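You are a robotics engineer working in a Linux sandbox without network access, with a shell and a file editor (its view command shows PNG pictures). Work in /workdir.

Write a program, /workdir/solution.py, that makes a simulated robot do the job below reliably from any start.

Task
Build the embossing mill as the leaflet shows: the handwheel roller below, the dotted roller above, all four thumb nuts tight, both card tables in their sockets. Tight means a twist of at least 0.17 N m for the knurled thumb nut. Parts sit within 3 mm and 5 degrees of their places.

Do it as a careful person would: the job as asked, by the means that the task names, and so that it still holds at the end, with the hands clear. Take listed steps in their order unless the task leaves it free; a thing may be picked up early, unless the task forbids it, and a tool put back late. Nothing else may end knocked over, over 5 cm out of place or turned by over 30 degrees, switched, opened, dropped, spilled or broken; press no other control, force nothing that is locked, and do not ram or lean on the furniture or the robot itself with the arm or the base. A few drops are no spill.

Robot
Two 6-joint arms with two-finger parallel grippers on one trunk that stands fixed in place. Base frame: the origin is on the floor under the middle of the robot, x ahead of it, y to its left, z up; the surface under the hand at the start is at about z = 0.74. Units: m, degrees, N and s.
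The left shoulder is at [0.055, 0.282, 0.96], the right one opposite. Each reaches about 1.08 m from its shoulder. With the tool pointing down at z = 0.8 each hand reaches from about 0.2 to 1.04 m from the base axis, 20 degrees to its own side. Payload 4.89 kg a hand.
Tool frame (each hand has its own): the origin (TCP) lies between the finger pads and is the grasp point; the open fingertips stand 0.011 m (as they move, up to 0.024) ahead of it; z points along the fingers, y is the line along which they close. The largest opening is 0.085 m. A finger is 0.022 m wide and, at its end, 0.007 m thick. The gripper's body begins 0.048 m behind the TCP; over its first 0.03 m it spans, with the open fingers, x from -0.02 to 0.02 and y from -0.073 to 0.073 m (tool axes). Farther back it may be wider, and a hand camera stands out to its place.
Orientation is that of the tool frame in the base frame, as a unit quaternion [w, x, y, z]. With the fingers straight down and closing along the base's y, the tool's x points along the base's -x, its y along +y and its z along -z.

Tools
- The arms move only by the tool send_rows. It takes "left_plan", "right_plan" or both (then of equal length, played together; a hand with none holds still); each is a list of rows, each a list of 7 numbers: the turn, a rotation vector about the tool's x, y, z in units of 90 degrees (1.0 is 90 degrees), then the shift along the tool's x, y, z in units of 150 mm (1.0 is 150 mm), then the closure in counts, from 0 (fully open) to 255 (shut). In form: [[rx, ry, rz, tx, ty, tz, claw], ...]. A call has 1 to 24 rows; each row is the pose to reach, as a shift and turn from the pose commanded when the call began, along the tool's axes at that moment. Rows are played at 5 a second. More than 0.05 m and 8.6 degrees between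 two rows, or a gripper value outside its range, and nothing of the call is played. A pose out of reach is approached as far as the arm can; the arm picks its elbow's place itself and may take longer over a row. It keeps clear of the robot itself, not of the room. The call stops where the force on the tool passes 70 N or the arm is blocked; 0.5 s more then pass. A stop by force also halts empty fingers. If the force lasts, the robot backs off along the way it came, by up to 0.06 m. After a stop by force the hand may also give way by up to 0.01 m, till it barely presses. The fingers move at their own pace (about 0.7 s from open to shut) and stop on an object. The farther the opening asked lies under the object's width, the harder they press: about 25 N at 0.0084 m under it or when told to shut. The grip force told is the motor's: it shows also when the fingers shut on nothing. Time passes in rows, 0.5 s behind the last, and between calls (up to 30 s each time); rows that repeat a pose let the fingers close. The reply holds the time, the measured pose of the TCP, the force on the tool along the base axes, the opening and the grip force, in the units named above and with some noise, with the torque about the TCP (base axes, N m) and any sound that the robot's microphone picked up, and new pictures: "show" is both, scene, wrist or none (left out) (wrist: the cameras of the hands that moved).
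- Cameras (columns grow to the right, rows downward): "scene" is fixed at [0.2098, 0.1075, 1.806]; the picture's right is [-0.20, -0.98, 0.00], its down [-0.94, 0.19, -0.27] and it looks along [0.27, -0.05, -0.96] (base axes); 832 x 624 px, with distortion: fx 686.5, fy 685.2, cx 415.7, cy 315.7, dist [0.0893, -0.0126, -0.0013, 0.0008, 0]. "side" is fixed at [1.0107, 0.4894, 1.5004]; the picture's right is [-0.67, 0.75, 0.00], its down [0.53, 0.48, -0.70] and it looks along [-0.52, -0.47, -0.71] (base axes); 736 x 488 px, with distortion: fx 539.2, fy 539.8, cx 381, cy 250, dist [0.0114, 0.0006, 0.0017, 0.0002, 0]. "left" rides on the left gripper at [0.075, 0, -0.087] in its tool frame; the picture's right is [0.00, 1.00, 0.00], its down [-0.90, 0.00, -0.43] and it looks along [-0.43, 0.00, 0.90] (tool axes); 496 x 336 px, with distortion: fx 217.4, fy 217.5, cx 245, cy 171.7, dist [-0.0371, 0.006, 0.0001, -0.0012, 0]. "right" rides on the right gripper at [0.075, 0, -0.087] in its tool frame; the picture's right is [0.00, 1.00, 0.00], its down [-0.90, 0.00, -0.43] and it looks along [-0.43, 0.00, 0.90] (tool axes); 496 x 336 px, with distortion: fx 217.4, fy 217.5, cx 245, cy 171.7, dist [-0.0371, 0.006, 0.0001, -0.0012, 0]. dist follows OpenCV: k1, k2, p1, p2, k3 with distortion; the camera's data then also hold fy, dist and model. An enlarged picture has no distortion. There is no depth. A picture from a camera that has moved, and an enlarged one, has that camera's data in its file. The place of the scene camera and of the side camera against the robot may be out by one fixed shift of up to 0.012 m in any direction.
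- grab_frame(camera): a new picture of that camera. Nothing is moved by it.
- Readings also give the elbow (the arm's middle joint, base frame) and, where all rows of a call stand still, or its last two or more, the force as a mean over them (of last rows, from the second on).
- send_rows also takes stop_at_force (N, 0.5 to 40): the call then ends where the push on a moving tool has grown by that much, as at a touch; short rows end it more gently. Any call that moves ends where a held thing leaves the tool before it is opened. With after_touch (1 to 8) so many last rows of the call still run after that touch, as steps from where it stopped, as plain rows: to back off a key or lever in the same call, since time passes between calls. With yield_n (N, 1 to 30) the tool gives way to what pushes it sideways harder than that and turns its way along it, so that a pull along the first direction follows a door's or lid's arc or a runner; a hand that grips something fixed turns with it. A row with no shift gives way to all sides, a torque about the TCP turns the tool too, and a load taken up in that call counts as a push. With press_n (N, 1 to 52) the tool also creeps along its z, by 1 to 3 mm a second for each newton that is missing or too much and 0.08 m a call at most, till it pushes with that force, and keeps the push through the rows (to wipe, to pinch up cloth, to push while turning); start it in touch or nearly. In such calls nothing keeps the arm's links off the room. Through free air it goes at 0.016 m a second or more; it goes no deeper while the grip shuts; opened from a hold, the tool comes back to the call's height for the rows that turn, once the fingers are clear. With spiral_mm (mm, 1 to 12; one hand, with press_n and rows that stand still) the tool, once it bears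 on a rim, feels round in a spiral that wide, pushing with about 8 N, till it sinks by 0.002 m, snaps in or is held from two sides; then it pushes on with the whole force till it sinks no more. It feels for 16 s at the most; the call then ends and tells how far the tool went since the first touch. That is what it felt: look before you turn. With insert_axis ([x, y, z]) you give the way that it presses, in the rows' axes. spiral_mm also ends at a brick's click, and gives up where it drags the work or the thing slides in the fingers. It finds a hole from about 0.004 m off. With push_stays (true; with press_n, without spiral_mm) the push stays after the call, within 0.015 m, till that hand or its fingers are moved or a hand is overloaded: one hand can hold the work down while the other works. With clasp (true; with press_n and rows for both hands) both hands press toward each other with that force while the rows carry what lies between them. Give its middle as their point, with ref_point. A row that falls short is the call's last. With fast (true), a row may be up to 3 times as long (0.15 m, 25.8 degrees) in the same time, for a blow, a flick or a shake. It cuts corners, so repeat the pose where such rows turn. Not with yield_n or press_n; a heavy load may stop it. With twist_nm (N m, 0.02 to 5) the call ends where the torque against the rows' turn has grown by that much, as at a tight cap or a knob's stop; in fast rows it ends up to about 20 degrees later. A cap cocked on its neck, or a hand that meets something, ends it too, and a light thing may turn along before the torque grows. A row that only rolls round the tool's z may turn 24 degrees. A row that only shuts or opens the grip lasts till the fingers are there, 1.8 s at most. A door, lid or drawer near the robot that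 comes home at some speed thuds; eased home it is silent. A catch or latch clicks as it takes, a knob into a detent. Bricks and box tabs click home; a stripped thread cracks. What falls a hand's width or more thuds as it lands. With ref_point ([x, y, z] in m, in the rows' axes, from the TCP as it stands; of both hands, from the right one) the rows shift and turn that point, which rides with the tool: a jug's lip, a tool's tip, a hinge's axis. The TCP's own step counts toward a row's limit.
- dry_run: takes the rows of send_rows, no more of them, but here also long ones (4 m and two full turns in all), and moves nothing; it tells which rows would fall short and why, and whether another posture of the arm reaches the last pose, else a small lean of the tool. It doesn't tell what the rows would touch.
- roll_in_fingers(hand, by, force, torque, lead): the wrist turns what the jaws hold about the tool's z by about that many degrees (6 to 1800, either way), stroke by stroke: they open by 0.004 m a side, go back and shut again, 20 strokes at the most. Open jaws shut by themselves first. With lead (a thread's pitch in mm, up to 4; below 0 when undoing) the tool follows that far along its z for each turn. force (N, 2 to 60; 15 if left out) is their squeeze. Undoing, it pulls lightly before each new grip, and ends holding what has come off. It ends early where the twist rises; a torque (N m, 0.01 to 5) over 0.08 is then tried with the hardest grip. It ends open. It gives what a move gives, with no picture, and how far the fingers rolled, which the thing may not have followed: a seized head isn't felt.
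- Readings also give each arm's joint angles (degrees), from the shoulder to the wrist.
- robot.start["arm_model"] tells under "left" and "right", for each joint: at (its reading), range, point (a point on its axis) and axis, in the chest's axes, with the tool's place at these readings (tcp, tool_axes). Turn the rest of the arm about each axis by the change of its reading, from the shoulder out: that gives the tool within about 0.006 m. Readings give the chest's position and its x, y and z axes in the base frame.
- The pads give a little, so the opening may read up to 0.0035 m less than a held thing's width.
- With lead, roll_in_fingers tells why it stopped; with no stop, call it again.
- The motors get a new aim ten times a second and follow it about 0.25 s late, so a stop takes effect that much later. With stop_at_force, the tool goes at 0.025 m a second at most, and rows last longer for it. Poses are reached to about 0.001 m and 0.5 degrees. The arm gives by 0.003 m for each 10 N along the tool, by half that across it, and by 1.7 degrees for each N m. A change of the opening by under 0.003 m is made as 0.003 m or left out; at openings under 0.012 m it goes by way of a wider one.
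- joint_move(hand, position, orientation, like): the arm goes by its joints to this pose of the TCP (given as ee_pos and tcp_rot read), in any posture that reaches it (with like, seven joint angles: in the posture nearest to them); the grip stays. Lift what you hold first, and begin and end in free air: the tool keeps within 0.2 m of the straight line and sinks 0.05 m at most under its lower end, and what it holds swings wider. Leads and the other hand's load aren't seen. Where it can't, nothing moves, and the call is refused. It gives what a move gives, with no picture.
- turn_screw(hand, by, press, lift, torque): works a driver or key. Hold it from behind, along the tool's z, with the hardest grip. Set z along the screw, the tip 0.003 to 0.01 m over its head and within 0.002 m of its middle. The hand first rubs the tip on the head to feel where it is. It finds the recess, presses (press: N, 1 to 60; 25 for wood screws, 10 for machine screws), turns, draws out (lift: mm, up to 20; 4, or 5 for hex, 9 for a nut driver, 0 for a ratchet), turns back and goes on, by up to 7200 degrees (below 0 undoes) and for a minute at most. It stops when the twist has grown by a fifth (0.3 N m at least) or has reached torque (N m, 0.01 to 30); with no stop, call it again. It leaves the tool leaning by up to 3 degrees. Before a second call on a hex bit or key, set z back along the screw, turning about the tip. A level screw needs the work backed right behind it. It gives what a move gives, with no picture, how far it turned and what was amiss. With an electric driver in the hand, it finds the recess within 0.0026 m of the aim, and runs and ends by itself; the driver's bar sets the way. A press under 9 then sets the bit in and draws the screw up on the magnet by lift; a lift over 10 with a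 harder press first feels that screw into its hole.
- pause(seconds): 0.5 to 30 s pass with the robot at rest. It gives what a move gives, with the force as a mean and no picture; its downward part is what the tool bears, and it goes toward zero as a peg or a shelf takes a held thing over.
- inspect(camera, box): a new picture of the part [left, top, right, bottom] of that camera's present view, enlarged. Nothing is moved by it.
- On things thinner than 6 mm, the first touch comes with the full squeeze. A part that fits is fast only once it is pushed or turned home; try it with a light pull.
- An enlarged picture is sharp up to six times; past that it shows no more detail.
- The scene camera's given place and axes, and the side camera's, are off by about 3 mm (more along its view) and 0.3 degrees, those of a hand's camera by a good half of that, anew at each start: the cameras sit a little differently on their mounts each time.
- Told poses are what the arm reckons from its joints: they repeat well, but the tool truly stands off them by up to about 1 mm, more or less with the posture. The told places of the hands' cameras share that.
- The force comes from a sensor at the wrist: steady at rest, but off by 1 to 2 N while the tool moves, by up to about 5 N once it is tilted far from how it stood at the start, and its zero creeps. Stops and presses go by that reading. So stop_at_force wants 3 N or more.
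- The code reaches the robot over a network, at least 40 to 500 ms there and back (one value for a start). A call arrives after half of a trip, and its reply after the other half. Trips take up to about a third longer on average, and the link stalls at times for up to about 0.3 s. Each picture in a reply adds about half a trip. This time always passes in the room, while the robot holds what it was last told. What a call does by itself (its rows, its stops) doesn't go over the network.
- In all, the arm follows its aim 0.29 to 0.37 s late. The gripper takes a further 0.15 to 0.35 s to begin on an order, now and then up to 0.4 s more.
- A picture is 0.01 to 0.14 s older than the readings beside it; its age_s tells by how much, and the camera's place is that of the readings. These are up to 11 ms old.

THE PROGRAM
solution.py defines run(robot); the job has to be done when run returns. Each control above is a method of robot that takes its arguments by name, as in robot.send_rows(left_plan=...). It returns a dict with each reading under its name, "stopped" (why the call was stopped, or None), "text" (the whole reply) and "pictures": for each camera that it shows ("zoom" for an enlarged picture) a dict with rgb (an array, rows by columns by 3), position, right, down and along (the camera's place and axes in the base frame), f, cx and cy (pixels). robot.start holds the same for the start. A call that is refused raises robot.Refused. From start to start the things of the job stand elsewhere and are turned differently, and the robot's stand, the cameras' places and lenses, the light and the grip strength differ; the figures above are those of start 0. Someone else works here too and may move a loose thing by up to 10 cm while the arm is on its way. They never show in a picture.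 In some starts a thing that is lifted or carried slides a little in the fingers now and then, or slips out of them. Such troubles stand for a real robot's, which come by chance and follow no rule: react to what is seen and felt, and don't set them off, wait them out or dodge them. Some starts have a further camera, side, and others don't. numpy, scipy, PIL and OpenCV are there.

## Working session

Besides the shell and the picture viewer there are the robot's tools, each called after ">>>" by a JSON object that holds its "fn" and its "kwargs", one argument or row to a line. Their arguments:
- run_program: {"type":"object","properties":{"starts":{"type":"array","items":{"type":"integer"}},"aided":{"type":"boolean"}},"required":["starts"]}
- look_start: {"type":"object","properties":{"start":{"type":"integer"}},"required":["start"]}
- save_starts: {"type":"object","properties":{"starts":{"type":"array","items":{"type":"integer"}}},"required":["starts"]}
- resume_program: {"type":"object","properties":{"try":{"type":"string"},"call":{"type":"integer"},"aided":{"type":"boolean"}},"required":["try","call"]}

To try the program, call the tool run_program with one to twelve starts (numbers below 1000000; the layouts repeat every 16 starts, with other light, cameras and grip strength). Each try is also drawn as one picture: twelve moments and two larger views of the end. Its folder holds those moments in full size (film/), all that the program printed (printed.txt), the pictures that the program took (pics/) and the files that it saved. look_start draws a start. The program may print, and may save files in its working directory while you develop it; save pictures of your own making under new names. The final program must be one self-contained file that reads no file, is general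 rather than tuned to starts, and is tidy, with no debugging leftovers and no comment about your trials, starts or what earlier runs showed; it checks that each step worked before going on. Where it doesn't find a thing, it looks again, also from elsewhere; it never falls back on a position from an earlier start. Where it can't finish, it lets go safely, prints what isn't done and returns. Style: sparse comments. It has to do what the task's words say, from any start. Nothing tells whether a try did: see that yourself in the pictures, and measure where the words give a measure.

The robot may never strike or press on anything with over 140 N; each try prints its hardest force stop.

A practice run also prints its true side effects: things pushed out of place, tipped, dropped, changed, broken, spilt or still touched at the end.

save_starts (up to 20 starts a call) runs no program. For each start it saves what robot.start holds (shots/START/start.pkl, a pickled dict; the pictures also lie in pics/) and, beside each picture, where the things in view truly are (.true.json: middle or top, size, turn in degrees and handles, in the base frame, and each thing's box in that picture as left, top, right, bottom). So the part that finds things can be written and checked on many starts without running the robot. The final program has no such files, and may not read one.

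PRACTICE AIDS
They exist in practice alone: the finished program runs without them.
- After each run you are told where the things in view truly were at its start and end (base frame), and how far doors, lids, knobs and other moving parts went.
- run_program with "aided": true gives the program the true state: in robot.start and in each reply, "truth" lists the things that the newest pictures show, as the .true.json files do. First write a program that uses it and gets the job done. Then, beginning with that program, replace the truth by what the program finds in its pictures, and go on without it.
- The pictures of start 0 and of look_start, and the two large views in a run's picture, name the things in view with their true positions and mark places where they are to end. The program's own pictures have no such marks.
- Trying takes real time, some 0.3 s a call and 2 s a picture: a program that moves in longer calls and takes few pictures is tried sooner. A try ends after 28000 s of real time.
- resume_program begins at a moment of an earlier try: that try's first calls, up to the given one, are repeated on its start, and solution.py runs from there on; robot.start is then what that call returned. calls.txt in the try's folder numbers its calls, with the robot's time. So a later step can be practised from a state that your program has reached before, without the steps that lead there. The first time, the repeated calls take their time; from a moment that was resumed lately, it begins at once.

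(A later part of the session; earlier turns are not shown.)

```bash
cd /workdir && cat src/c_fit.py src/e_arm.py
```

```text
# ---------------------------------------------------------------- fitting shapes to pictures

class View:
    """An undistorted picture with its camera's pose, and what stands in front of the parts."""

    def __init__(self, picture, mount=np.eye(4)):
        u, _, vt = np.linalg.svd(np.array([picture[k] for k in ("right", "down", "along")], float).T)
        self.told = pose(picture["position"], u @ vt)
        self.pose = self.told @ mount
        self.f, self.centre = float(picture["f"]), np.array([picture["cx"], picture["cy"]]) - 0.5
        self.rgb = np.asarray(picture["rgb"])
        self.size = np.array(self.rgb.shape[1::-1])
        self.log = cv2.GaussianBlur(np.log(self.rgb + np.float32(25)), (0, 0), 0.7)
        self.covers = []

    @property
    def eye(self):
        return self.pose[:3, 3]

    def project(self, points):
        c = apply(inv(self.pose), points)
        return self.centre + self.f * c[..., :2] / np.maximum(c[..., 2:], 1e-3)

    def holds(self, pixels, margin=2):
        return ((pixels > margin) & (pixels < self.size - 1 - margin)).all(-1)

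    def sample(self, image, pixels):
        flat = pixels.reshape(len(pixels), -1, 2).astype(np.float32)
        out = cv2.remap(image, flat, None, cv2.INTER_LINEAR, borderMode=cv2.BORDER_REPLICATE)
        return out.reshape(pixels.shape[:-1] + image.shape[2:])


class Outline:
    """The edges of a posed shape that one view shows."""

    def __init__(self, view, shape, at, covers=(), clip=True):
        eye = apply(inv(at), view.eye)
        points, tangents, weights = shape.outline(eye)
        keep = ~shape.hides(eye, points, -0.25 * MM)
        points, tangents, weights = apply(at, points[keep]), tangents[keep] @ at[:3, :3].T, weights[keep]
        pixels = view.project(points)
        along = view.project(points + tangents * 0.1 * MM) - pixels
        depth = (points - view.eye) @ view.pose[:3, 2]
        length = np.linalg.norm(along, axis=1) * depth / (view.f * 0.1 * MM)
        weights = weights * np.minimum(length, 1)
        keep = (depth > 0.02) & (length > 0.25) & (view.holds(pixels) | (not clip))
        for other, where, grow in list(covers) + view.covers:
            back = inv(where)
            keep &= ~other.hides(apply(back, view.eye), apply(back, points), grow)
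        self.points, self.pixels, self.depth, self.weights = points[keep], pixels[keep], depth[keep], weights[keep]
        self.along, self.count = unit(along[keep]), keep.sum()
        self.normals = np.c_[-self.along[:, 1], self.along[:, 0]]


class Edges(Outline):
    """An outline with the contrast across each of its points."""

    def __init__(self, view, shape, at, reach, covers=()):
        super().__init__(view, shape, at, covers)
        if not self.count:
            return
        self.scale = view.f / np.median(self.depth)
        slope = ((self.pixels - view.centre) * self.normals).sum(1) / view.f
        self.pull = (np.c_[self.normals, -slope] * (view.f / self.depth)[:, None]) @ view.pose[:3, :3].T
        self.jacobian = np.c_[self.pull, np.cross(self.points - at[:3, 3], self.pull)]
        self.reach = int(np.clip(reach * self.scale, 4, 120))
        across = np.arange(-self.reach - 1, self.reach + 2)
        taps = np.linspace(-1, 1, 5) * np.clip(0.8 * MM * self.scale, 1.5, 4)
        grid = (self.pixels[:, None, None] + across[None, :, None, None] * self.normals[:, None, None]
                + taps[None, None, :, None] * self.along[:, None, None])
        strip = view.sample(view.log, grid).mean(2)
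        self.step = np.linalg.norm(strip[:, 2:] - strip[:, :-2], axis=2)
        beside = ndimage.grey_opening(self.step, size=(1, 9), mode="nearest")
        sharp = np.maximum(self.step - beside - 0.008, 0)
        self.peaks = (self.step >= ndimage.maximum_filter1d(self.step, 3, axis=1)) * sharp / (sharp + 0.05)
        self.peaks[:, [0, -1]] = 0

    def response(self, slack):
        """For each edge point and offset in pixels, how well a contrast within slack supports it."""
        width = max(slack * self.scale, 0.9)
        offsets = np.arange(-int(2 * width) - 1, int(2 * width) + 2)
        log = ndimage.grey_dilation(np.log(self.peaks + 1e-4), structure=-0.5 * (offsets[None] / width) ** 2,
                                    mode="constant", cval=-9)
        return np.exp(log)

    def matches(self, slack):
        """The offset in pixels of the likeliest contrast near each point, and its strength."""
        width = max(slack * self.scale, 1.0)
        value = self.peaks * np.exp(-0.5 * (np.arange(-self.reach, self.reach + 1) / width) ** 2)
        k = np.clip(value.argmax(1), 1, 2 * self.reach - 1)
        rows = np.arange(self.count)
        a, b, c = (self.step[rows, k + d] for d in (-1, 0, 1))
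        return k - self.reach + np.clip(0.5 * (a - c) / np.minimum(a - 2 * b + c, -1e-6), -0.5, 0.5), value[rows, k]


def seen_edges(views, shape, at, reach, covers):
    return [e for e in (Edges(v, shape, at, reach, covers) for v in views) if e.count > 3]


def freedom(shift, degrees, axes=np.eye(3)):
    """Columns that span the motions a fit may make, each as long as the motion that is expected."""
    basis = np.diag(np.r_[np.broadcast_to(shift, 3) * MM, np.radians(np.broadcast_to(degrees, 3))])
    return np.kron(np.eye(2), axes) @ basis[:, basis.any(0)]


def search(views, shape, at, basis, covers=(), rounds=(1.0, 0.45, 0.2), tries=700):
    """Random search for the pose whose edges meet the most contrast."""
    for spread in rounds:
        span = spread * np.linalg.norm((np.abs(basis[:3]) + shape.size * np.abs(basis[3:])), axis=1).max()
        edges = seen_edges(views, shape, at, 2.5 * span, covers)
        if not edges:
            break
        mean, root = np.zeros(basis.shape[1]), spread * np.eye(basis.shape[1])
        for slack in (0.25, 0.18, 0.12, 0.08):
            draws = mean + np.vstack([np.zeros(len(mean)), RNG.standard_normal((tries, len(mean))) @ root.T])
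            scores = 0
            for e in edges:
                table = (e.response(slack * span) * e.weights[:, None]).astype(np.float32)
                index = np.clip(np.rint(draws @ (e.jacobian @ basis).T).astype(int) + e.reach, 0, 2 * e.reach)
                scores = scores + table.ravel()[index + np.arange(e.count) * table.shape[1]].sum(1)
            best = draws[np.argsort(-scores)[:tries // 25]]
            mean = best[:3].mean(0)
            root = np.linalg.cholesky((best - mean).T @ (best - mean) / len(best) + (0.04 * spread) ** 2 * np.eye(len(mean)))
        at = nudged(at, basis @ best[0])
    return at


def polish(views, shape, at, basis, covers=(), slacks=(0.8, 0.6, 0.4, 0.3, 0.2, 0.2)):
    """Least squares on the nearest contrasts."""
    moved = np.zeros(basis.shape[1])
    for slack in slacks:
        normal, pull = np.eye(len(moved)), -moved
        for e in seen_edges(views, shape, at, 3 * slack * MM, covers):
            offset, strength = e.matches(slack * MM)
            jacobian, weight = e.jacobian @ basis, strength * e.weights
            normal += jacobian.T @ (jacobian * weight[:, None])
            pull = pull + jacobian.T @ (offset * weight)
        step = np.linalg.solve(normal, pull)
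        moved += step
        at = nudged(at, basis @ step)
    return at


def support(views, shape, at, covers=(), slack=0.3):
    """Mean contrast on the visible edges, and how much edge is in view."""
    edges = [Edges(v, shape, at, 3 * slack * MM, covers) for v in views]
    seen = sum(e.weights.sum() for e in edges)
    found = sum(e.matches(slack * MM)[1] @ e.weights for e in edges if e.count)
    return found / max(seen, 1.0), seen


def calibrate(views, shape, at):
    """The shape's pose and the error of the hand camera's mount that agree with all views."""
    mount, moved = inv(views[0].told) @ views[0].pose, np.zeros(12)
    basis = np.diag(np.r_[[5 * MM] * 3, np.radians([0.05, 0.05, 1]), np.array([1.5, 1.5, 2.5]) * MM, np.radians([0.15] * 3)])
    own = [polish([v], shape, search([v], shape, at, freedom(3, 0.5)), freedom(2, 1)) for v in views]
    fits = []
    for view, fit in zip(views, own):
        e = Edges(view, shape, fit, MM)
        weight = e.matches(0.2 * MM)[1] * e.weights
        spread = np.linalg.inv(e.jacobian.T @ (e.jacobian * weight[:, None]) + 1e4 * np.eye(6))
        fits.append((inv(view.pose) @ fit, np.linalg.inv(spread + np.diag(np.r_[[0.3 * MM] * 3, [1e-3] * 3] ** 2))))
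    for _ in range(4):
        normal, pull = np.eye(12), -moved
        for view, (seen, trust) in zip(views, fits):
            camera = view.told @ mount
            fit, rot = camera @ seen, camera[:3, :3]
            lever = np.cross(rot.T, fit[:3, 3] - camera[:3, 3]).T
            jacobian = np.c_[np.eye(6), -np.block([[rot, lever], [np.zeros((3, 3)), rot]])] @ basis
            normal += jacobian.T @ trust @ jacobian
            pull = pull + jacobian.T @ trust @ np.r_[fit[:3, 3] - at[:3, 3], rotvec(at, fit)]
        step = np.linalg.solve(normal, pull)
        moved += step
        at, mount = nudged(at, (basis @ step)[:6]), mount @ nudged(np.eye(4), (basis @ step)[6:])
    for view in views:
        view.pose = view.told @ mount
    return at, mount


# ---------------------------------------------------------------- cameras and arms

class Trouble(Exception):
    """A step didn't work."""


class Short(Trouble):
    """An arm didn't get where it was sent."""


def steps_from(start, way):
    return [(rotvec(np.eye(4), d), d[:3, 3]) for d in inv(start) @ np.array(way)]


def release(width):
    return min(width + 9 * MM, WIDEST)


class Camera:
    def __init__(self, robot, name):
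        self.robot, self.name = robot, name
        self.wide, self.mount = View(robot.start["pictures"][name]), np.eye(4)

    def picture(self, points=None):
        """An enlarged picture that holds these points as far as the camera sees them, or its whole view."""
        pixels = np.array([(0, 0), self.wide.size]) if points is None else self.wide.project(points)
        lo = np.clip(pixels.min(0), 0, self.wide.size - 16)
        hi = np.clip(pixels.max(0), lo + 16, self.wide.size)
        reply = self.robot.inspect(camera=self.name, box=[int(v) for v in (*lo, *hi)])
        return View(reply["pictures"]["zoom"], self.mount)

    def tiles(self, middle, half, counts=(1, 1)):
        """Enlarged pictures that together hold a box: so many along x and along y."""
        each = np.divide(half, (*counts, 1))
        return [self.picture(box(middle + each * (2 * i + 1 - counts[0], 2 * j + 1 - counts[1], 0), each + (0.012, 0.012, 0)))
                for i in range(counts[0]) for j in range(counts[1])]


class Arm(Camera):
    def __init__(self, robot, hand):
        super().__init__(robot, hand)
        self.reply, self.opening, self.side = robot.start, WIDEST, 1 if hand == "left" else -1
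        self.shoulder = np.add(robot.start["arm_model"][hand]["point"][0], robot.start["chest position"])
        self.lens, self.board, self.load = inv(self.at) @ self.wide.pose, None, None

    def read(self, name):
        return self.reply[f"{self.name}_{name}"]

    @property
    def at(self):
        return pose(self.read("ee_pos"), Rotation.from_quat(np.roll(self.read("tcp_rot"), -1)).as_matrix())

    def picture(self, points=None):
        self.wide.pose = self.at @ self.lens
        view = super().picture(points)
        view.covers = [(gripper_shape(self.read("width")), self.at, MM)]
        return view

    def vantage(self, point, yaw, pitch, distance):
        """The tool pose that shows a point, clear of the fingers, along a line that leans by pitch."""
        rot = turn(EZ, yaw) @ turn(EY, 12 - pitch) @ DOWN
        return pose(point + distance * turn(EZ, yaw) @ turn(EY, -pitch) @ EZ - rot @ self.lens[:3, 3], rot)

    def posture(self, tool):
        """The last joint's angle, the stretch of the arm, and the middles of the wrist's housings."""
        x, _, z, p = tool[:3].T
        centre = p - HAND_LENGTH * z
        out = centre - self.shoulder
        bearing = np.arctan2(out[1], out[0]) + self.side * np.arcsin(min(WRIST_ASIDE / np.hypot(*out[:2]), 1))
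        across = np.array([-np.sin(bearing), np.cos(bearing), 0])
        ahead = unit(np.cross(z, across))
        behind = centre - WRIST_AHEAD * ahead
        forearm = behind + self.side * WRIST_ASIDE * across
        roll = np.degrees(np.arctan2(np.cross(x, ahead) @ z, -x @ ahead))
        stretch = np.cross(across, EZ) @ (forearm - self.shoulder), np.linalg.norm(forearm - self.shoulder)
        return roll, stretch, np.array([centre + 0.07 * z, centre, behind, forearm])

    def reaches(self, tool):
        roll, (ahead, length), wrist = self.posture(tool)
        return abs(roll) < 160 and ahead > 0.16 and length < 0.79 and wrist[:, 0].min() > 0.14

    def outward(self, tool):
        """The pose, moved ahead till the wrist is well clear of the trunk."""
        return shifted(tool, EX * max(0.22 - self.posture(tool)[2][:, 0].min(), 0))

    def path(self, a, b, step):
        """Poses from a to b along which the last joint turns evenly."""
        change = np.r_[b[:3, 3] - a[:3, 3], Rotation.from_matrix(swing(a[:3, 2], b[:3, 2])).as_rotvec()]
        rolls, n = (self.posture(a)[0], self.posture(b)[0]), int(max(gap(a, b) / step, angle(a, b) / 8)) + 1
        while True:
            shares = np.arange(1, n + 1) / n
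            way = [nudged(a, change * t) for t in shares]
            way = [p @ pose(rot=turn(EZ, roll - self.posture(p)[0])) for p, roll in zip(way, np.interp(shares, (0, 1), rolls))]
            sharpest = max(map(angle, [a] + way, way))
            if sharpest < 8.3:
                return way
            if n > 200:
                raise Trouble(f"the {self.name} wrist can't turn that way")
            n = int(n * sharpest / 8) + 1

    def rows(self, steps):
        """Rows from steps in the tool's axes: a rotation vector and a shift each."""
        claw = int(round(255 * (1 - self.opening / WIDEST)))
        return {self.name + "_plan": [[*map(float, np.r_[spin * 2 / np.pi, shift / 0.15]), claw] for spin, shift in steps]}

    def play(self, steps, **guard):
        """Tells whether the force or twist that was asked for ended the rows."""
        self.reply = self.robot.send_rows(**self.rows(steps), **guard)
        stopped = self.reply["stopped"]
        if stopped and "asked" not in stopped:
            raise Trouble(stopped)
        return bool(stopped)

    def send(self, way, **guard):
        starts = [self.at] + way[19::20]
        return any(self.play(steps_from(start, way[i:i + 20]), **guard) for start, i in zip(starts, range(0, len(way), 20)))

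    def could(self, *ways):
        """Asks the robot whether it could follow these lists of poses."""
        some = [way[i] for way in ways for i in np.unique(np.linspace(len(way) - 1, 0, 24 // len(ways)).astype(int))]
        try:
            return "fall short" not in self.robot.dry_run(**self.rows(steps_from(self.at, some)))["text"]
        except self.robot.Refused:
            return True

    def press(self, force, spiral):
        """Pushes the load down, feeling round where it bears on a rim."""
        self.reply = self.robot.send_rows(**self.rows(np.zeros((2, 2, 3))), press_n=force, spiral_mm=spiral,
                                          insert_axis=[float(v) for v in -self.at[2, :3]])

    def roll(self, degrees, pace=23.5, sink=0.0, **guard):
        shares = np.linspace(0, 1, int(abs(degrees) / pace) + 2)[1:]
        return self.play([(EZ * np.radians(degrees) * t, EZ * sink * t) for t in shares], **guard)

    def stroke(self, width, degrees, **how):
        """Winds the wrist back, grips anew and turns to the right. Tells whether a twist ended that."""
        self.jaws(release(width))
        self.roll(-150 - self.posture(self.at)[0])
        self.jaws(width - 10 * MM)
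        if not self.holds(width):
            raise Trouble("the fingers have nothing to turn")
        return self.roll(degrees, **how)

    def move(self, *stops, step=0.04, **guard):
        way = [self.at]
        for stop in stops:
            way += self.path(way[-1], stop, step)
        touched = self.send(way[1:] + way[-1:], **guard)
        if not touched and (gap(self.at, way[-1]) > 8 * MM or angle(self.at, way[-1]) > 4):
            raise Short(f"the {self.name} arm fell short")
        return touched

    def jaws(self, opening):
        self.opening = float(np.clip(opening, 0, WIDEST))
        self.send([self.at])

    def holds(self, width):
        return abs(self.read("width") - width) < 3.5 * MM and self.read("finger_force") > 5
```

```bash
cd /workdir && cat src/d_find.py src/f_plan.py; cat mk.sh; cat tmp/dev.py
```

```text
# ---------------------------------------------------------------- finding parts

Part = namedtuple("Part", "kind at score")
SURE, CLEAR = 0.37, 0.44
SPOKES = np.array([turn(EZ, a) @ EX for a in range(0, 360, 2)])


class Site:
    """The board, the base on it, and the parts that are built in."""

    def __init__(self, board, drift=np.eye(4), built=()):
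        self.board, self.base, self.floor = board, board @ drift, board[2, 3]
        self.solids = [(BASE, self.base), (CRADLES, board)] + [(kind.shape, self.base @ slot) for kind, slot in built]

    def covers(self, parts=()):
        return [(shape, at, 0.5 * MM) for shape, at in self.solids + [(p.kind.shape, p.at) for p in parts]]

    def over_ground(self, points):
        """How high the points stand over the table top, the board and its cradles."""
        local = apply(inv(self.board), points)
        return local[:, 2] - CRADLES.height(local, BOARD.height(local, -9 * MM))

    def possible(self, part, others=()):
        """Whether a part can lie like this: on the table, short of the leaflet, and not inside anything."""
        x, y, _ = apply(inv(self.board), part.at[:3, 3])
        core = apply(part.at, 0.75 * part.kind.skin[::5])
        depths = [shape.distance(apply(inv(at), core)) for shape, at, _ in self.covers(others)] + [self.over_ground(core)]
        return x > -0.27 and (x < 0.15 or abs(y) > 0.27) and all((d < -1.5 * MM).mean() < 0.1 for d in depths)

    def bears(self, part, others):
        """Whether anything is near enough to a part to hold it up."""
        skin = apply(part.at, part.kind.skin)
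        return min([self.over_ground(skin).min()] + [s.distance(apply(inv(at), skin)).min() for s, at, _ in self.covers(others)]) < 5 * MM


def overhead(views, lo, hi, scale):
    """Joins views taken from one place into one that looks straight down, and tells which pixels they fill."""
    eye, size = views[0].eye, np.ceil((hi - lo)[:2] * scale).astype(int)
    level = np.array([[1 / scale, 0, lo[0]], [0, -1 / scale, hi[1]], [0, 0, lo[2]], [0, 0, 1]])
    total = np.full((size[1], size[0], 4), 1e-6, np.float32)
    for view in views:
        u, v = (np.minimum(np.arange(n), np.arange(n)[::-1]) for n in view.size)
        share = np.clip(np.minimum.outer(v, u), 1e-2, 80)[..., None] ** 2
        blurred = cv2.GaussianBlur(view.rgb.astype(np.float32), (0, 0), max(0.4 * view.f / (eye[2] - lo[2]) / scale, 0.3))
        lens = np.array([[view.f, 0, view.centre[0]], [0, view.f, view.centre[1]], [0, 0, 1]])
        total += cv2.warpPerspective(np.float32(np.dstack([blurred * share, share])), lens @ inv(view.pose)[:3] @ level, size,
                                     flags=cv2.INTER_LINEAR | cv2.WARP_INVERSE_MAP, borderMode=cv2.BORDER_REPLICATE)
    camera = dict(position=eye, right=EX, down=-EY, along=-EZ, f=(eye[2] - lo[2]) * scale,
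                  cx=(eye[0] - lo[0]) * scale + 0.5, cy=(hi[1] - eye[1]) * scale + 0.5)
    total, filled = np.dstack([cv2.convertScaleAbs(total[..., k] / total[..., 3]) for k in range(3)]), total[..., 3] > 4
    return View(dict(camera, rgb=total)), filled


def likeness(log, colour):
    """How well colours (logarithms) agree with: red over green, green over blue, darkest, brightest, tolerance."""
    red, green, blue = np.moveaxis(log, -1, 0)
    tint = np.hypot(red - green - colour[0], green - blue - colour[1]) / colour[4]
    shade = (green - np.clip(green, colour[2], colour[3])) / 0.2
    return np.exp(-0.5 * (tint ** 4 + shade ** 2))


def colour_match(views, kind, at):
    pixels = [v.project(apply(at, kind.skin)) for v in views]
    shown = np.concatenate([likeness(v.sample(v.log, p[None])[0], kind.colour)[v.holds(p)] for v, p in zip(views, pixels)])
    return min(shown.sum() / (0.55 * max(len(shown), 1)), 1.0)


class Finder:
    """Slides the outlines of the parts over an overhead view, their middles from lo to hi."""
    SCALE, CELL, RIM = 2000, 3, 80

    def __init__(self, views, site, lo, hi):
        self.site, rim = site, self.RIM * self.CELL / self.SCALE
        self.top, self.filled = overhead(views, lo - (rim, rim, 0), hi + rim, self.SCALE)
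        self.cells, self.busy = (slice(None, None, self.CELL),) * 2, np.zeros(self.filled.shape, np.float32)
        maps = np.array([self.contrast(*steps) for steps in self.slopes()])
        self.maps = maps - 0.4 * maps.mean(0)
        self.busy = cv2.dilate(np.clip(self.busy / 0.3 - 0.2, 0, 1), np.ones((3, 3)))

    def slopes(self):
        """For eight directions: how steeply the colour changes along each, and across it."""
        def slope(a):
            kernel = np.outer((1, 2, 1), (-1, 0, 1)) / 4
            kernel = kernel * np.cos(a) + kernel.T * np.sin(a)
            return np.sqrt(sum(cv2.filter2D(self.top.log[..., k], -1, kernel) ** 2 for k in range(3))) * self.filled

        return ((slope(a), slope(a + np.pi / 2)) for a in np.arange(8) * np.pi / 8)

    def contrast(self, step, other):
        np.maximum(self.busy, step, out=self.busy)
        step -= np.maximum(1.3 * other, cv2.morphologyEx(step, cv2.MORPH_OPEN, np.ones((7, 7)))) + 0.015
        step[step < 0] = 0
        return cv2.GaussianBlur(cv2.dilate(step / (step + 0.05), np.ones((5, 5))), (0, 0), 1.5)[self.cells].copy()

    def silhouette(self, shape, at):
        mask, pixels = np.zeros(self.filled.shape, np.uint8), self.top.project(apply(at, shape.skin))
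        mask[tuple(np.rint(pixels[self.top.holds(pixels)]).astype(int).T[::-1])] = 1
        return cv2.dilate(mask, cv2.getStructuringElement(cv2.MORPH_ELLIPSE, (11, 11)))

    def erase(self, shape, at, edges=True):
        """Takes a known thing out of the clutter, and out of the edges."""
        left = 1 - self.silhouette(shape, at)
        self.busy *= left
        if edges:
            self.maps *= left[self.cells]

    def spot(self, pixel, z):
        ray = self.top.pose[:3, :3] @ np.r_[(pixel - self.top.centre) / self.top.f, 1]
        return self.top.eye + ray * (z - self.top.eye[2]) / ray[2]

    def slide(self, kind, rot, lift, corner, size, colour):
        """The score of one stance at each cell of a tile."""
        middle = (corner + size / 2) * self.CELL
        at = pose(self.spot(middle, self.site.floor + lift - (kind.skin @ rot[2]).min()), rot)
        outline = Outline(self.top, kind.shape, at, clip=False)
        some = np.searchsorted(np.cumsum(outline.weights), (np.arange(48) + 0.5) / 48 * outline.weights.sum())
        normals = outline.normals[some] @ (1, 1j)
        order = np.argsort((normals ** 2 / np.sum(normals ** 2 + 1e-6)).real)
        maps = [self.maps[k] for k in np.rint(np.angle(normals[order]) * 8 / np.pi).astype(int) % 8]
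        edges = outline.pixels[some[order]]
        inside = self.top.project(apply(at, 0.85 * kind.skin[np.linspace(0, len(kind.skin) - 1, 14).astype(int)]))

        def mean(images, pixels):
            cells = corner + np.clip(np.rint((pixels - middle) / self.CELL), -self.RIM, self.RIM).astype(int)
            return np.maximum(sum(m[v:v + size[1], u:u + size[0]] for m, (u, v) in zip(images, cells)), 0) / len(cells)

        crosswise, lengthwise = mean(maps[:16], edges[:16]), mean(maps[16:], edges[16:])
        return np.sqrt(crosswise * lengthwise) * np.minimum(mean([colour] * 14, inside) / 0.55, 1)

    def guesses(self, kind, rests, lifts=(0,)):
        """Rough poses, the likeliest first: on the ground, or so high above the board."""
        colour = np.float32(likeness(self.top.log[self.cells], kind.colour) * self.filled[self.cells])
        cells, found = np.array(colour.shape[::-1]) - 2 * self.RIM, []
        count = np.ceil(cells / (160 * (self.top.eye[2] - self.site.floor) + 30)).astype(int)
        size = cells // count
        for corner, rest, lift in itertools.product(self.RIM + np.argwhere(np.ones(count)) * size, rests, lifts):
            if colour[corner[1]:, corner[0]:][:size[1], :size[0]].sum() < 20:
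                continue
            stances = kind.stances(self.site.board[:3, :3] @ rest)
            scores = np.array([self.slide(kind, rot, lift, corner, size, colour) for rot in stances])
            best = scores.max(0) * (1 if rest is kind.rests[0] else 0.92)
            for v, u in np.argwhere((best >= ndimage.maximum_filter(best, 9)) & (best > 0.12)):
                found.append((best[v, u], (corner + (u, v)) * self.CELL, stances[scores[:, v, u].argmax()], lift))
        for score, pixel, rot, lift in sorted(found, key=lambda f: -f[0]):
            at = pose(self.spot(pixel, self.site.floor + lift - (kind.skin @ rot[2]).min()), rot)
            yield Part(kind, at if lift else self.grounded(kind, at), score)

    def grounded(self, kind, at):
        """The pose, moved along the line of sight till the part rests on the ground."""
        z = at[2, 3] - np.percentile(self.site.over_ground(apply(at, kind.skin)), 2)
        return pose(self.spot(self.top.project(at[:3, 3]), z), at[:3, :3])

    def clutter(self, part):
        """How much contrast lies in a ring round the part."""
        inside = self.silhouette(part.kind.shape, part.at)
        ring = cv2.dilate(inside, np.ones((25, 25))) > cv2.dilate(inside, np.ones((5, 5)))
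        return self.busy[ring].mean() if ring.any() else 1.0


def refit(views, kind, at, basis, covers=()):
    """The best pose near a guess. A turn about a round part's own axis doesn't show."""
    if kind.axis is not None:
        basis = np.vstack([basis[:3], basis[3:] - np.outer(at[:3, kind.axis], at[:3, kind.axis] @ basis[3:])])
    at = polish(views, kind.shape, search(views, kind.shape, at, basis, covers), basis, covers)
    return Part(kind, at, support(views, kind.shape, at, covers)[0] * colour_match(views, kind, at))


def distinct(guesses, count, each):
    """The first guesses, but only a few of those that lie in one place."""
    taken = []
    for guess in guesses:
        if sum(gap(guess.at, t.at) < 0.8 * guess.kind.shape.size for t in taken) < each:
            taken.append(guess)
        if len(taken) == count:
            break
    return taken


def doubted(part, doubts):
    return sum(p.score for p in doubts if p.kind is part.kind and gap(p.at, part.at) < 0.03)


def gather(finders, wanted, doubts):
    """The best parts that the finders show, as many of each kind as are wanted, large kinds first."""
    def rated(finder, guess):
        kind, covers = guess.kind, site.covers(sure)
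        fit = refit([finder.top], kind, guess.at, freedom((1.5, 1.5, 0.5), (3, 3, 2)), covers)
        shown, whole = (Outline(finder.top, kind.shape, fit.at, c).weights.sum() for c in (covers, ()))
        aside = BOARD.distance(apply(inv(site.board), fit.at[None, :3, 3]) * (1, 1, 0))[0]
        score = 0.4 * fit.score * min(shown / (0.7 * whole + 1), 1) + 0.6 * (guess.score - finder.clutter(fit))
        out = Part(kind, finder.grounded(kind, fit.at), score - min(aside, 0.05) - doubted(fit, doubts))
        DBG.append((out, guess.score, fit.score, finder.clutter(fit)))
        return out

    sure, unsure, site = [], [], finders[0].site
    for finder, (shape, at) in itertools.product(finders, site.solids):
        finder.erase(shape, at, edges=shape is not CRADLES)
    for kind in sorted(wanted, key=lambda k: -k.shape.size):
        fits, taken = [], []
        for finder in finders:
            # The ends of a roller lie against the cradles, so those edges stay till the rollers are found.
            finder.erase(CRADLES, site.board, edges=kind.axis != 1)
            guesses = (g for g in finder.guesses(kind, kind.rests) if site.possible(g, sure))
            count = 3 * wanted[kind] + 6 + 3 * sum(p.kind is kind for p in doubts)
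            fits += [rated(finder, guess) for guess in distinct(guesses, count, 2)]
        for fit in sorted(fits, key=lambda f: -f.score):
            if len(taken) < wanted[kind] and site.possible(fit, sure + taken):
                taken.append(fit)
        for part in taken:
            (sure if part.score > SURE else unsure).append(part)
            for finder in finders if part.score > SURE else ():
                finder.erase(kind.shape, part.at)
    return sure + [p for p in unsure if site.possible(p, [s for s in sure if s.score > CLEAR])]


def knurled(views, at):
    """How well stripes show on the side of a nut, where a view faces it."""
    side = apply(at, (10.8 * SPOKES[:, None] + np.outer(np.linspace(-1, 4, 6), EZ)) * MM)
    striped = [1.0] * 8
    for view in views:
        pixels = view.project(side)
        profile = view.sample(view.log, pixels).mean(1)
        step = np.linalg.norm(np.roll(profile, 1, 0) - np.roll(profile, -1, 0), axis=1)
        faces = (SPOKES @ at[:3, :3].T @ unit(view.eye - at[:3, 3]) > 0.6) & view.holds(pixels).all(1)
        striped += list(ndimage.maximum_filter1d(step > 0.1, 7, mode="wrap")[faces])
    return min(np.mean(striped) / 0.7, 1.0)


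def right_way_up(views, at):
    """How well the face of a nut that is in view looks the part: the top is plain, the underside has a collar."""
    right = [0.8] * 8
    for view in views:
        facing = at[:3, 2] @ unit(view.eye - at[:3, 3])
        if abs(facing) > 0.6:
            face = apply(at, (SPOKES[:, None] * np.linspace(5, 9.2, 8)[:, None] + np.sign(facing) * 6.5 * EZ) * MM)
            rays = ndimage.uniform_filter1d(view.sample(view.log, view.project(face)), 7, axis=0, mode="wrap")
            right += list((np.linalg.norm(rays[:, 2:] - rays[:, :-2], axis=2).max(1) > 0.06) == (facing < 0))
    return min(np.mean(right) / 0.8, 1.2)


def agreed(views, part, covers):
    """The part, scored by how its edges of every direction show from each side, and the weight of all evidence."""
    shape, shares, seen, whole = part.kind.shape, [], 0, 0
    for _, side in itertools.groupby(views, lambda v: tuple(v.eye.round(2))):
        side = list(side)
        edges = seen_edges(side, shape, part.at, MM, covers)
        amount = sum(e.weights.sum() for e in edges)
        seen, whole = seen + amount, whole + Outline(side[0], shape, part.at, clip=False).weights.sum()
        if edges:
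            weights, found, normals = map(np.concatenate, zip(*[(e.weights, e.matches(0.3 * MM)[1], e.normals @ (1, 1j)) for e in edges]))
            order = np.argsort((normals ** 2 * np.conj(weights @ normals ** 2)).real)
            crosswise = order[np.cumsum(weights[order]) < 0.3 * amount + 1]
            share = np.average(found, weights=weights)
            shares.append((amount, min(share, np.sqrt(share * np.average(found[crosswise], weights=weights[crosswise])))))
    shares = [share for amount, share in shares if amount >= 0.2 * seen] + [0]
    score = (max(shares) + 2 * sorted(shares)[-2:][0]) / 3 * min(seen / (0.5 * whole + 1), 1) * colour_match(views, part.kind, part.at)
    score *= knurled(views, part.at) * right_way_up(views, part.at) if part.kind is NUT else 1
    return part._replace(score=score), (score - 0.3 + 0.02 * part.at[2, 2]) * seen if score > SURE else score - 1


def identify(views, site, kind, near, span, others, hints=()):
< truncated lines 264-273 >
...or v in views if gap(v.pose, views[0].pose) < 5 * MM], site, near - span, near + span)
    best = ranked([fitted(at, (1, 1, 2), 1) for at in hints])
    for rests, lifts, enough in ((kind.rests, [0], 0.5), (kind.leans, [0], CLEAR), (kind.leans, [0.018, 0.038, 0.058, 0.08], 0)):
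        guesses = distinct((g for g in finder.guesses(kind, rests, lifts) if site.possible(g)), 8 + 4 * len(lifts), 6)
        fits = ranked(fitted(g.at, (2, 2, 5), (6, 6, 3)) for g in guesses)[:4]
        fits = ranked(fits + [fitted(f.at, (1.5, 1.5, 3), (7, 7, 2)) for f in fits])
        best = ranked(best[:1] + fits[:1] + [fitted(f.at @ flip, 1, 2) for f in fits[:1]])
        if best and best[0].score > enough:
            break
    if not best:
        return Part(kind, pose(near), 0.0)
    best, face = best[0], np.round(best[0].at[2, :3])
    if kind.axis != 1 and between(best.at[2, :3], face) < 6:
        level = fitted(pose(best.at[:3, 3], swing(best.at[:3, :3] @ face, EZ) @ best.at[:3, :3]), 0.5, (0, 0, 0.4))
        best = best._replace(at=level.at) if level.score > 0.9 * best.score else best
    return best._replace(at=kind.squared(best.at))
DBG=[]


# ---------------------------------------------------------------- choosing grasps and ways

Load = namedtuple("Load", "kind held width")
Plan = namedtuple("Plan", "cost grasp opening goal")
STEEPEST = 61
BOARD_RIM = BOARD.skin[BOARD.distance(BOARD.skin * (1.01, 1.005, 1)) > MM / 4]


@functools.lru_cache(64)
def gripper_corners(width):
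    return gripper_shape(width, True).dotted(0.025)


def tilt(tool):
    return np.degrees(np.arccos(np.clip(-tool[..., 2, 2], -1, 1)))


class Room:
    """What an arm must keep clear of. Room to things that are known exactly counts double."""

    def __init__(self, arm, site, loose):
        self.arm, self.site = arm, site
        self.exact = np.vstack([apply(site.board, BOARD_RIM)] + [apply(at, shape.skin) for shape, at in site.solids])
        self.rough = np.vstack([np.zeros((0, 3))] + [apply(p.at, p.kind.skin) for p in loose])
        self.ceiling = self.rough[:, 2].max(initial=self.exact[:, 2].max()) + 0.014

    def walls(self, points):
        """Distance from the wall on the right and from where the leaflet may stand."""
        x, y, z = apply(inv(self.site.board), points).T
        return np.minimum(y + 0.655, np.max([0.135 + 0.48 * z - 0.88 * x, np.abs(y) - 0.27, z - 0.26], axis=0))

    def around(self, shape, at, reach):
        """Room between a posed shape and the things on the table."""
        room = np.inf
        for points, worth in ((self.exact, 2), (self.rough, 1)):
            near = points[np.square(points - at[:3, 3]).sum(1) < reach ** 2]
            room = min(room, worth * shape.distance(apply(inv(at), near)).min(initial=np.inf))
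        return room

    def clearance(self, tool, width):
        corners = apply(tool, gripper_corners(width))
        room = min(2 * self.site.over_ground(corners).min(), self.walls(corners).min() / 5)
        for reach in (0.035, 0.1 + tilt(tool) * 0.002):
            if room >= MM:
                room = min(room, self.around(gripper_shape(width, True), tool, reach))
        return room

    def admits(self, tool):
        """Whether the arm reaches the pose with its wrist clear of everything."""
        wrist = self.arm.posture(tool)[2]
        return (self.arm.reaches(tool) and self.walls(wrist).min() > 0.08
                and self.site.over_ground(wrist[1:]).min() > 0.125 and cdist(wrist, self.exact[::4]).min() > 0.07)

    def raised(self, tool, load):
        """The pose, lifted till the gripper and its load pass over everything."""
        points = gripper_corners(load.width if load else self.arm.opening)
        if load:
            points = np.vstack([points, apply(load.held, load.kind.skin)])
        return shifted(tool, EZ * max(self.ceiling - apply(tool, points)[:, 2].min(), 0))

    def route(self, start, target, load):
        """The way up from start, and across to the target or to a safe height over it."""
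        first, last = self.raised(start, load), self.raised(target, load)
        across = self.arm.path(first, last, 0.04)[:-1]
        return [first] + [self.raised(self.arm.outward(t), load) for t in across] + [last]

    def passable(self, tools, load=None):
        """Whether the arm could go from pose to pose, with the load from the first one on."""
        starts, loads = [self.arm.at] + tools, [self.arm.load] + [load] * len(tools)
        return self.arm.could(*[self.route(a, b, carried) + [b] for a, b, carried in zip(starts, tools, loads)])

    def penalty(self, tool, width, opening):
        """What it costs to close or open the jaws at this pose, and to come and go along the fingers."""
        if not (self.admits(tool) and self.arm.reaches(shifted(tool, EZ * 0.11))):
            return np.inf
        room = np.inf
        for back, w in [(0, width), (0, opening)] + [(0.015, opening), (0.035, opening)] * int(tilt(tool) > 5):
            room = min(room, self.clearance(tool @ pose((0, 0, -back)), w))
            if room < MM:
                return np.inf
        return 40 * max(1 - room / (7 * MM), 0) ** 2 + 100 * gap(tool, self.arm.outward(tool))

    def plan(self, kind, start, goals, grasps, chance=0.0):
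        """The best grasp to take a part from start (None: it is held) to one of the goals (cost, pose)."""
        @functools.lru_cache(None)
        def picking(i):
            grasp = grasps[i]
            if start is None:
                return 0.0, None
            own = apply(inv(grasp.at), kind.skin)
            openings = [(min(grasp.width + more * MM, WIDEST), cost) for more, cost in ((16, 0), (9, 2))]
            if min(gripper_shape(w, True).distance(own).min() for w in (grasp.width + 3 * MM, openings[0][0])) < MM:
                return np.inf, None
            return min((cost + self.penalty(start @ grasp.at, grasp.width, w), w) for w, cost in openings)

        def effort(tools, weight):
            yaw = np.degrees(np.arctan2(tools[..., 1, 0] + tools[..., 0, 1], tools[..., 1, 1] - tools[..., 0, 0]))
            return np.where(tilt(tools) < STEEPEST, weight * tilt(tools) ** 2 + 0.02 * np.abs(yaw), np.inf)

        if start is not None:
            grasps = list(itertools.compress(grasps, tilt(start @ np.array([g.at for g in grasps])) < STEEPEST))
        poses = np.array([g.at for g in grasps]).reshape(-1, 4, 4)
        costs = np.array([g.cost for g in grasps]) + chance * RNG.random(len(grasps))
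        costs += 0 if start is None else effort(start @ poses, 0.005)
        costs = np.float32([costs + cost + effort(goal @ poses, 0.008) for cost, goal in goals])
        plans, checked = [Plan(np.inf, None, None, None)], 0
        for j, i in zip(*np.unravel_index(np.argsort(costs, axis=None), costs.shape)):
            bound = plans[min(len(plans), 8) - 1].cost
            if costs[j, i] >= min(bound, plans[0].cost + 15) or checked > (300 if len(plans) > 1 else 1500):
                break
            cost, opening = picking(i)
            if costs[j, i] + cost < bound:
                grasp, goal, checked = grasps[i], goals[j][1], checked + 1
                cost += costs[j, i] + self.penalty(goal @ grasp.at, grasp.width, release(grasp.width))
                if cost < bound:
                    plans = sorted(plans + [Plan(cost, grasp, opening, goal)], key=lambda p: p.cost)
        for plan in plans[:-1]:
            tools = [at @ plan.grasp.at for at in (start, plan.goal) if at is not None]
            if self.passable(tools, Load(kind, inv(plan.grasp.at), plan.grasp.width)):
                return plan
        return None

    def spots(self, kind):
        """Free places on the board where a part can be laid down, as goals. Upright is cheapest."""
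        rests = [(0, np.eye(3))] + [(0, t[:3, :3]) for t in kind.twins if t[2, 2] < 0][:1]
        if kind.axis != 1:
            rests += [(cost, turn(EY if kind is TABLE else EX, a)) for cost, a in ((80, -90), (80, 90), (200, 180))]
        grid = np.mgrid[-0.16:0.041:0.02, -0.3:0.301:0.02, 0:1].reshape(3, -1).T
        bias = 0.03 * grid[:, 1] * self.arm.side
        grid, things = apply(self.site.board, grid), np.vstack([self.exact[::3], self.rough[::3]])
        free, goals = cdist(grid[:, :2], things[:, :2]).min(1) + bias, []
        for _ in range(5):
            spot = grid[free.argmax()]
            free[np.linalg.norm(grid - spot, axis=1) < 0.07] = -1
            for (cost, rest), yaw in itertools.product(rests, range(0, 360, 30)):
                rot = turn(EZ, yaw) @ rest
                goal = pose(spot + EZ * (4 * MM - (kind.skin @ rot[2]).min()), rot)
                room = self.around(kind.shape, goal, 0.15)
                if room > 6 * MM:
                    goals.append((cost + 0.1 / room, goal))
        return goals
cd /workdir; cat src/[a-g]_*.py > solution.py; for f in "$@"; do cat tmp/$f.py >> solution.py; done; python3 -c "import solution" && wc -l solution.py


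# ================================================================ DEV
import pickle, sys, time, traceback
np.set_printoptions(precision=1, suppress=True, linewidth=220)
DEV = dict(log=None, job=None, rec=None, depth=0)


def log(*a):
    rec = DEV['rec']
    print(f"{len(rec.calls):4d} {rec.clock:6.0f} " + ' ' * DEV['depth'], *a, file=DEV['log'], flush=True)


def show(t):
    job = DEV['job']
    base = job.arm.board if job.arm.board is not None else np.eye(4)
    t = inv(base) @ t
    return f"{t[:3, 3] * 1000} z{t[:3, 2] * 57.3} h{heading(t[:3, 1]):.1f}"


def brief(v):
    if isinstance(v, Part): return f"<{v.kind.name} {show(v.at)} s{v.score:.2f}>"
    if isinstance(v, Plan): return f"<cost {v.cost:.0f} w{v.grasp.width * 1000:.0f}/{(v.opening or 0) * 1000:.0f} at{v.grasp.at[:3, 3] * 1000} tilt{tilt(v.goal @ v.grasp.at):.0f} goal {show(v.goal)}>"
    if isinstance(v, (Kind, Arm)): return v.name
    if isinstance(v, np.ndarray) and v.shape == (4, 4): return show(v) if v[2, 3] > 0.5 else f"{v[:3, 3] * 1000}"
    if isinstance(v, (float, np.floating)): return f"{v:.4f}"
    if isinstance(v, (bool, int, str, np.bool_)) or v is None: return str(v)
    return '.'


class Rec:
    def __init__(self, robot):
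        self.r, self.start, self.Refused, self.calls, self.clock = robot, robot.start, robot.Refused, [], 0

    def __getattr__(self, name):
        def call(**kw):
            try:
                o = getattr(self.r, name)(**kw)
            except self.Refused as e:
                self.calls.append((name, kw, str(e)))
                log('REFUSED', name, str(e)[:300])
                raise
            slim = dict(o)
            slim['pictures'] = {k: {a: b for a, b in p.items() if a != 'rgb'} for k, p in o.get('pictures', {}).items()}
            self.calls.append((name, kw, slim))
            self.clock = o.get('clock', self.clock)
            if name == 'dry_run':
                if 'fall short' in o['text']: log('- dry', o['text'][:130])
            elif name not in ('inspect', 'grab_frame'):
                h = kw.get('hand') or ('left' if 'left_plan' in kw else 'right' if 'right_plan' in kw else DEV['job'].arm.name)
                at = pose(o[h + '_ee_pos'], Rotation.from_quat(np.roll(o[h + '_tcp_rot'], -1)).as_matrix())
                opts = {k: v for k, v in kw.items() if not k.endswith('plan') and k not in ('hand', 'insert_axis')}
                extra = [l for l in o['text'].split('\n') if not l.startswith(('clock', 'left_', 'right_', 'chest ', 'left joints', 'right joints')) and l != o['stopped']]
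                log('-', name[:4], h[0], len(kw.get(h + '_plan', [])), opts or '', show(at), f"w{o[h + '_width'] * 1000:.1f} g{o[h + '_finger_force']:.0f}",
                    np.array(o[h + '_force']), (o['stopped'] or '')[:90], *[l[:250] for l in extra])
            return o
        return call


def traced(owner, name):
    f = getattr(owner, name)

    def g(self, *a, **kw):
        log(name, *map(brief, a))
        DEV['depth'] += 1
        t0 = time.process_time()
        try:
            out = f(self, *a, **kw)
        except Trouble as e:
            log('TROUBLE', name, e)
            raise
        except Exception:
            traceback.print_exc(file=DEV['log'])
            raise
        finally:
            DEV['depth'] -= 1
        if out is not None or name == 'plan':
            log('=', name, brief(out), f"cpu {time.process_time() - t0:.1f}")
        if name == 'survey':
            for p in self.loose: log('   ', brief(p))
        if name == 'begin':
            for arm in self.arms: log('   base', arm.board[:3, 3] * 1000, round(heading(arm.board[:3, 0]), 2), 'mount', arm.mount[:3, 3] * 1000)
        if name == 'aim':
            log('   drift', self.drift[:2, 3] * 1000, round(heading(self.drift[:3, 0]), 2), DEV.get('sup'))
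        if name == 'feel_load':
            log('   held', self.arm.load.held[:3, 3] * 1000, np.degrees(Rotation.from_matrix(self.arm.load.held[:3, :3]).as_rotvec()))
        return out
    setattr(owner, name, g)


for _n in [n for n in vars(Job) if n in ('begin survey examine pick feel_load aim lower insert lay_down seen_in_place tighten fit_one '
                                          'clear_hand search search_mill move_aside set_down_free').split()]:
    traced(Job, _n)
traced(Room, 'plan')
_refit, _init, _run, _print = refit, Job.__init__, run, print


def refit(views, kind, at, *a, **kw):
    out, who = _refit(views, kind, at, *a, **kw), sys._getframe(1).f_code.co_name
    if who == '<genexpr>' or who == '<listcomp>': who = sys._getframe(2).f_code.co_name
    if who not in ('identify', 'fitted', 'gather', 'examine'):
        log('  fit', who, f"s{out.score:.2f} d{(out.at[:3, 3] - at[:3, 3]) * 1000} a{angle(at, out.at):.1f}")
    return out


def _job_init(self, robot):
    _init(self, robot)
    DEV['job'] = self


Job.__init__ = _job_init


def run(robot):
    DEV['log'], DEV['rec'] = DEV['log'] or open('log.txt', 'w'), Rec(robot)
    try:
        _run(DEV['rec'])
    except (Exception, Abort):
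        traceback.print_exc(file=DEV['log'])
        print(traceback.format_exc()[-500:])
    finally:
        DEV['log'].flush()
        if DEV['log'] is not sys.stdout:
            pickle.dump(dict(start=robot.start, calls=DEV['rec'].calls), open('rec.pkl', 'wb'))
        print('clock', DEV['rec'].clock, 'calls', len(DEV['rec'].calls))


class Abort(BaseException):
    pass


_search, _sight, _identify = Job.search, Job.sight_base, identify


def _limited(self, *a):
    DEV['n'] = DEV.get('n', 0) + 1
    if DEV['n'] > LIMIT:
        raise Abort('too many troubles')
    return _search(self, *a)


def _sighted(self, views, covers):
    base = _sight(self, views, covers)
    DEV['sup'] = np.round(support(views, BASE, base, self.site.covers()[1:] + covers), 2).tolist()
    return base


def identify(*a):
    out = _identify(*a)
    log('  identified', brief(out))
    return out


Job.search, Job.sight_base = _limited, _sighted
LIMIT = 20
```

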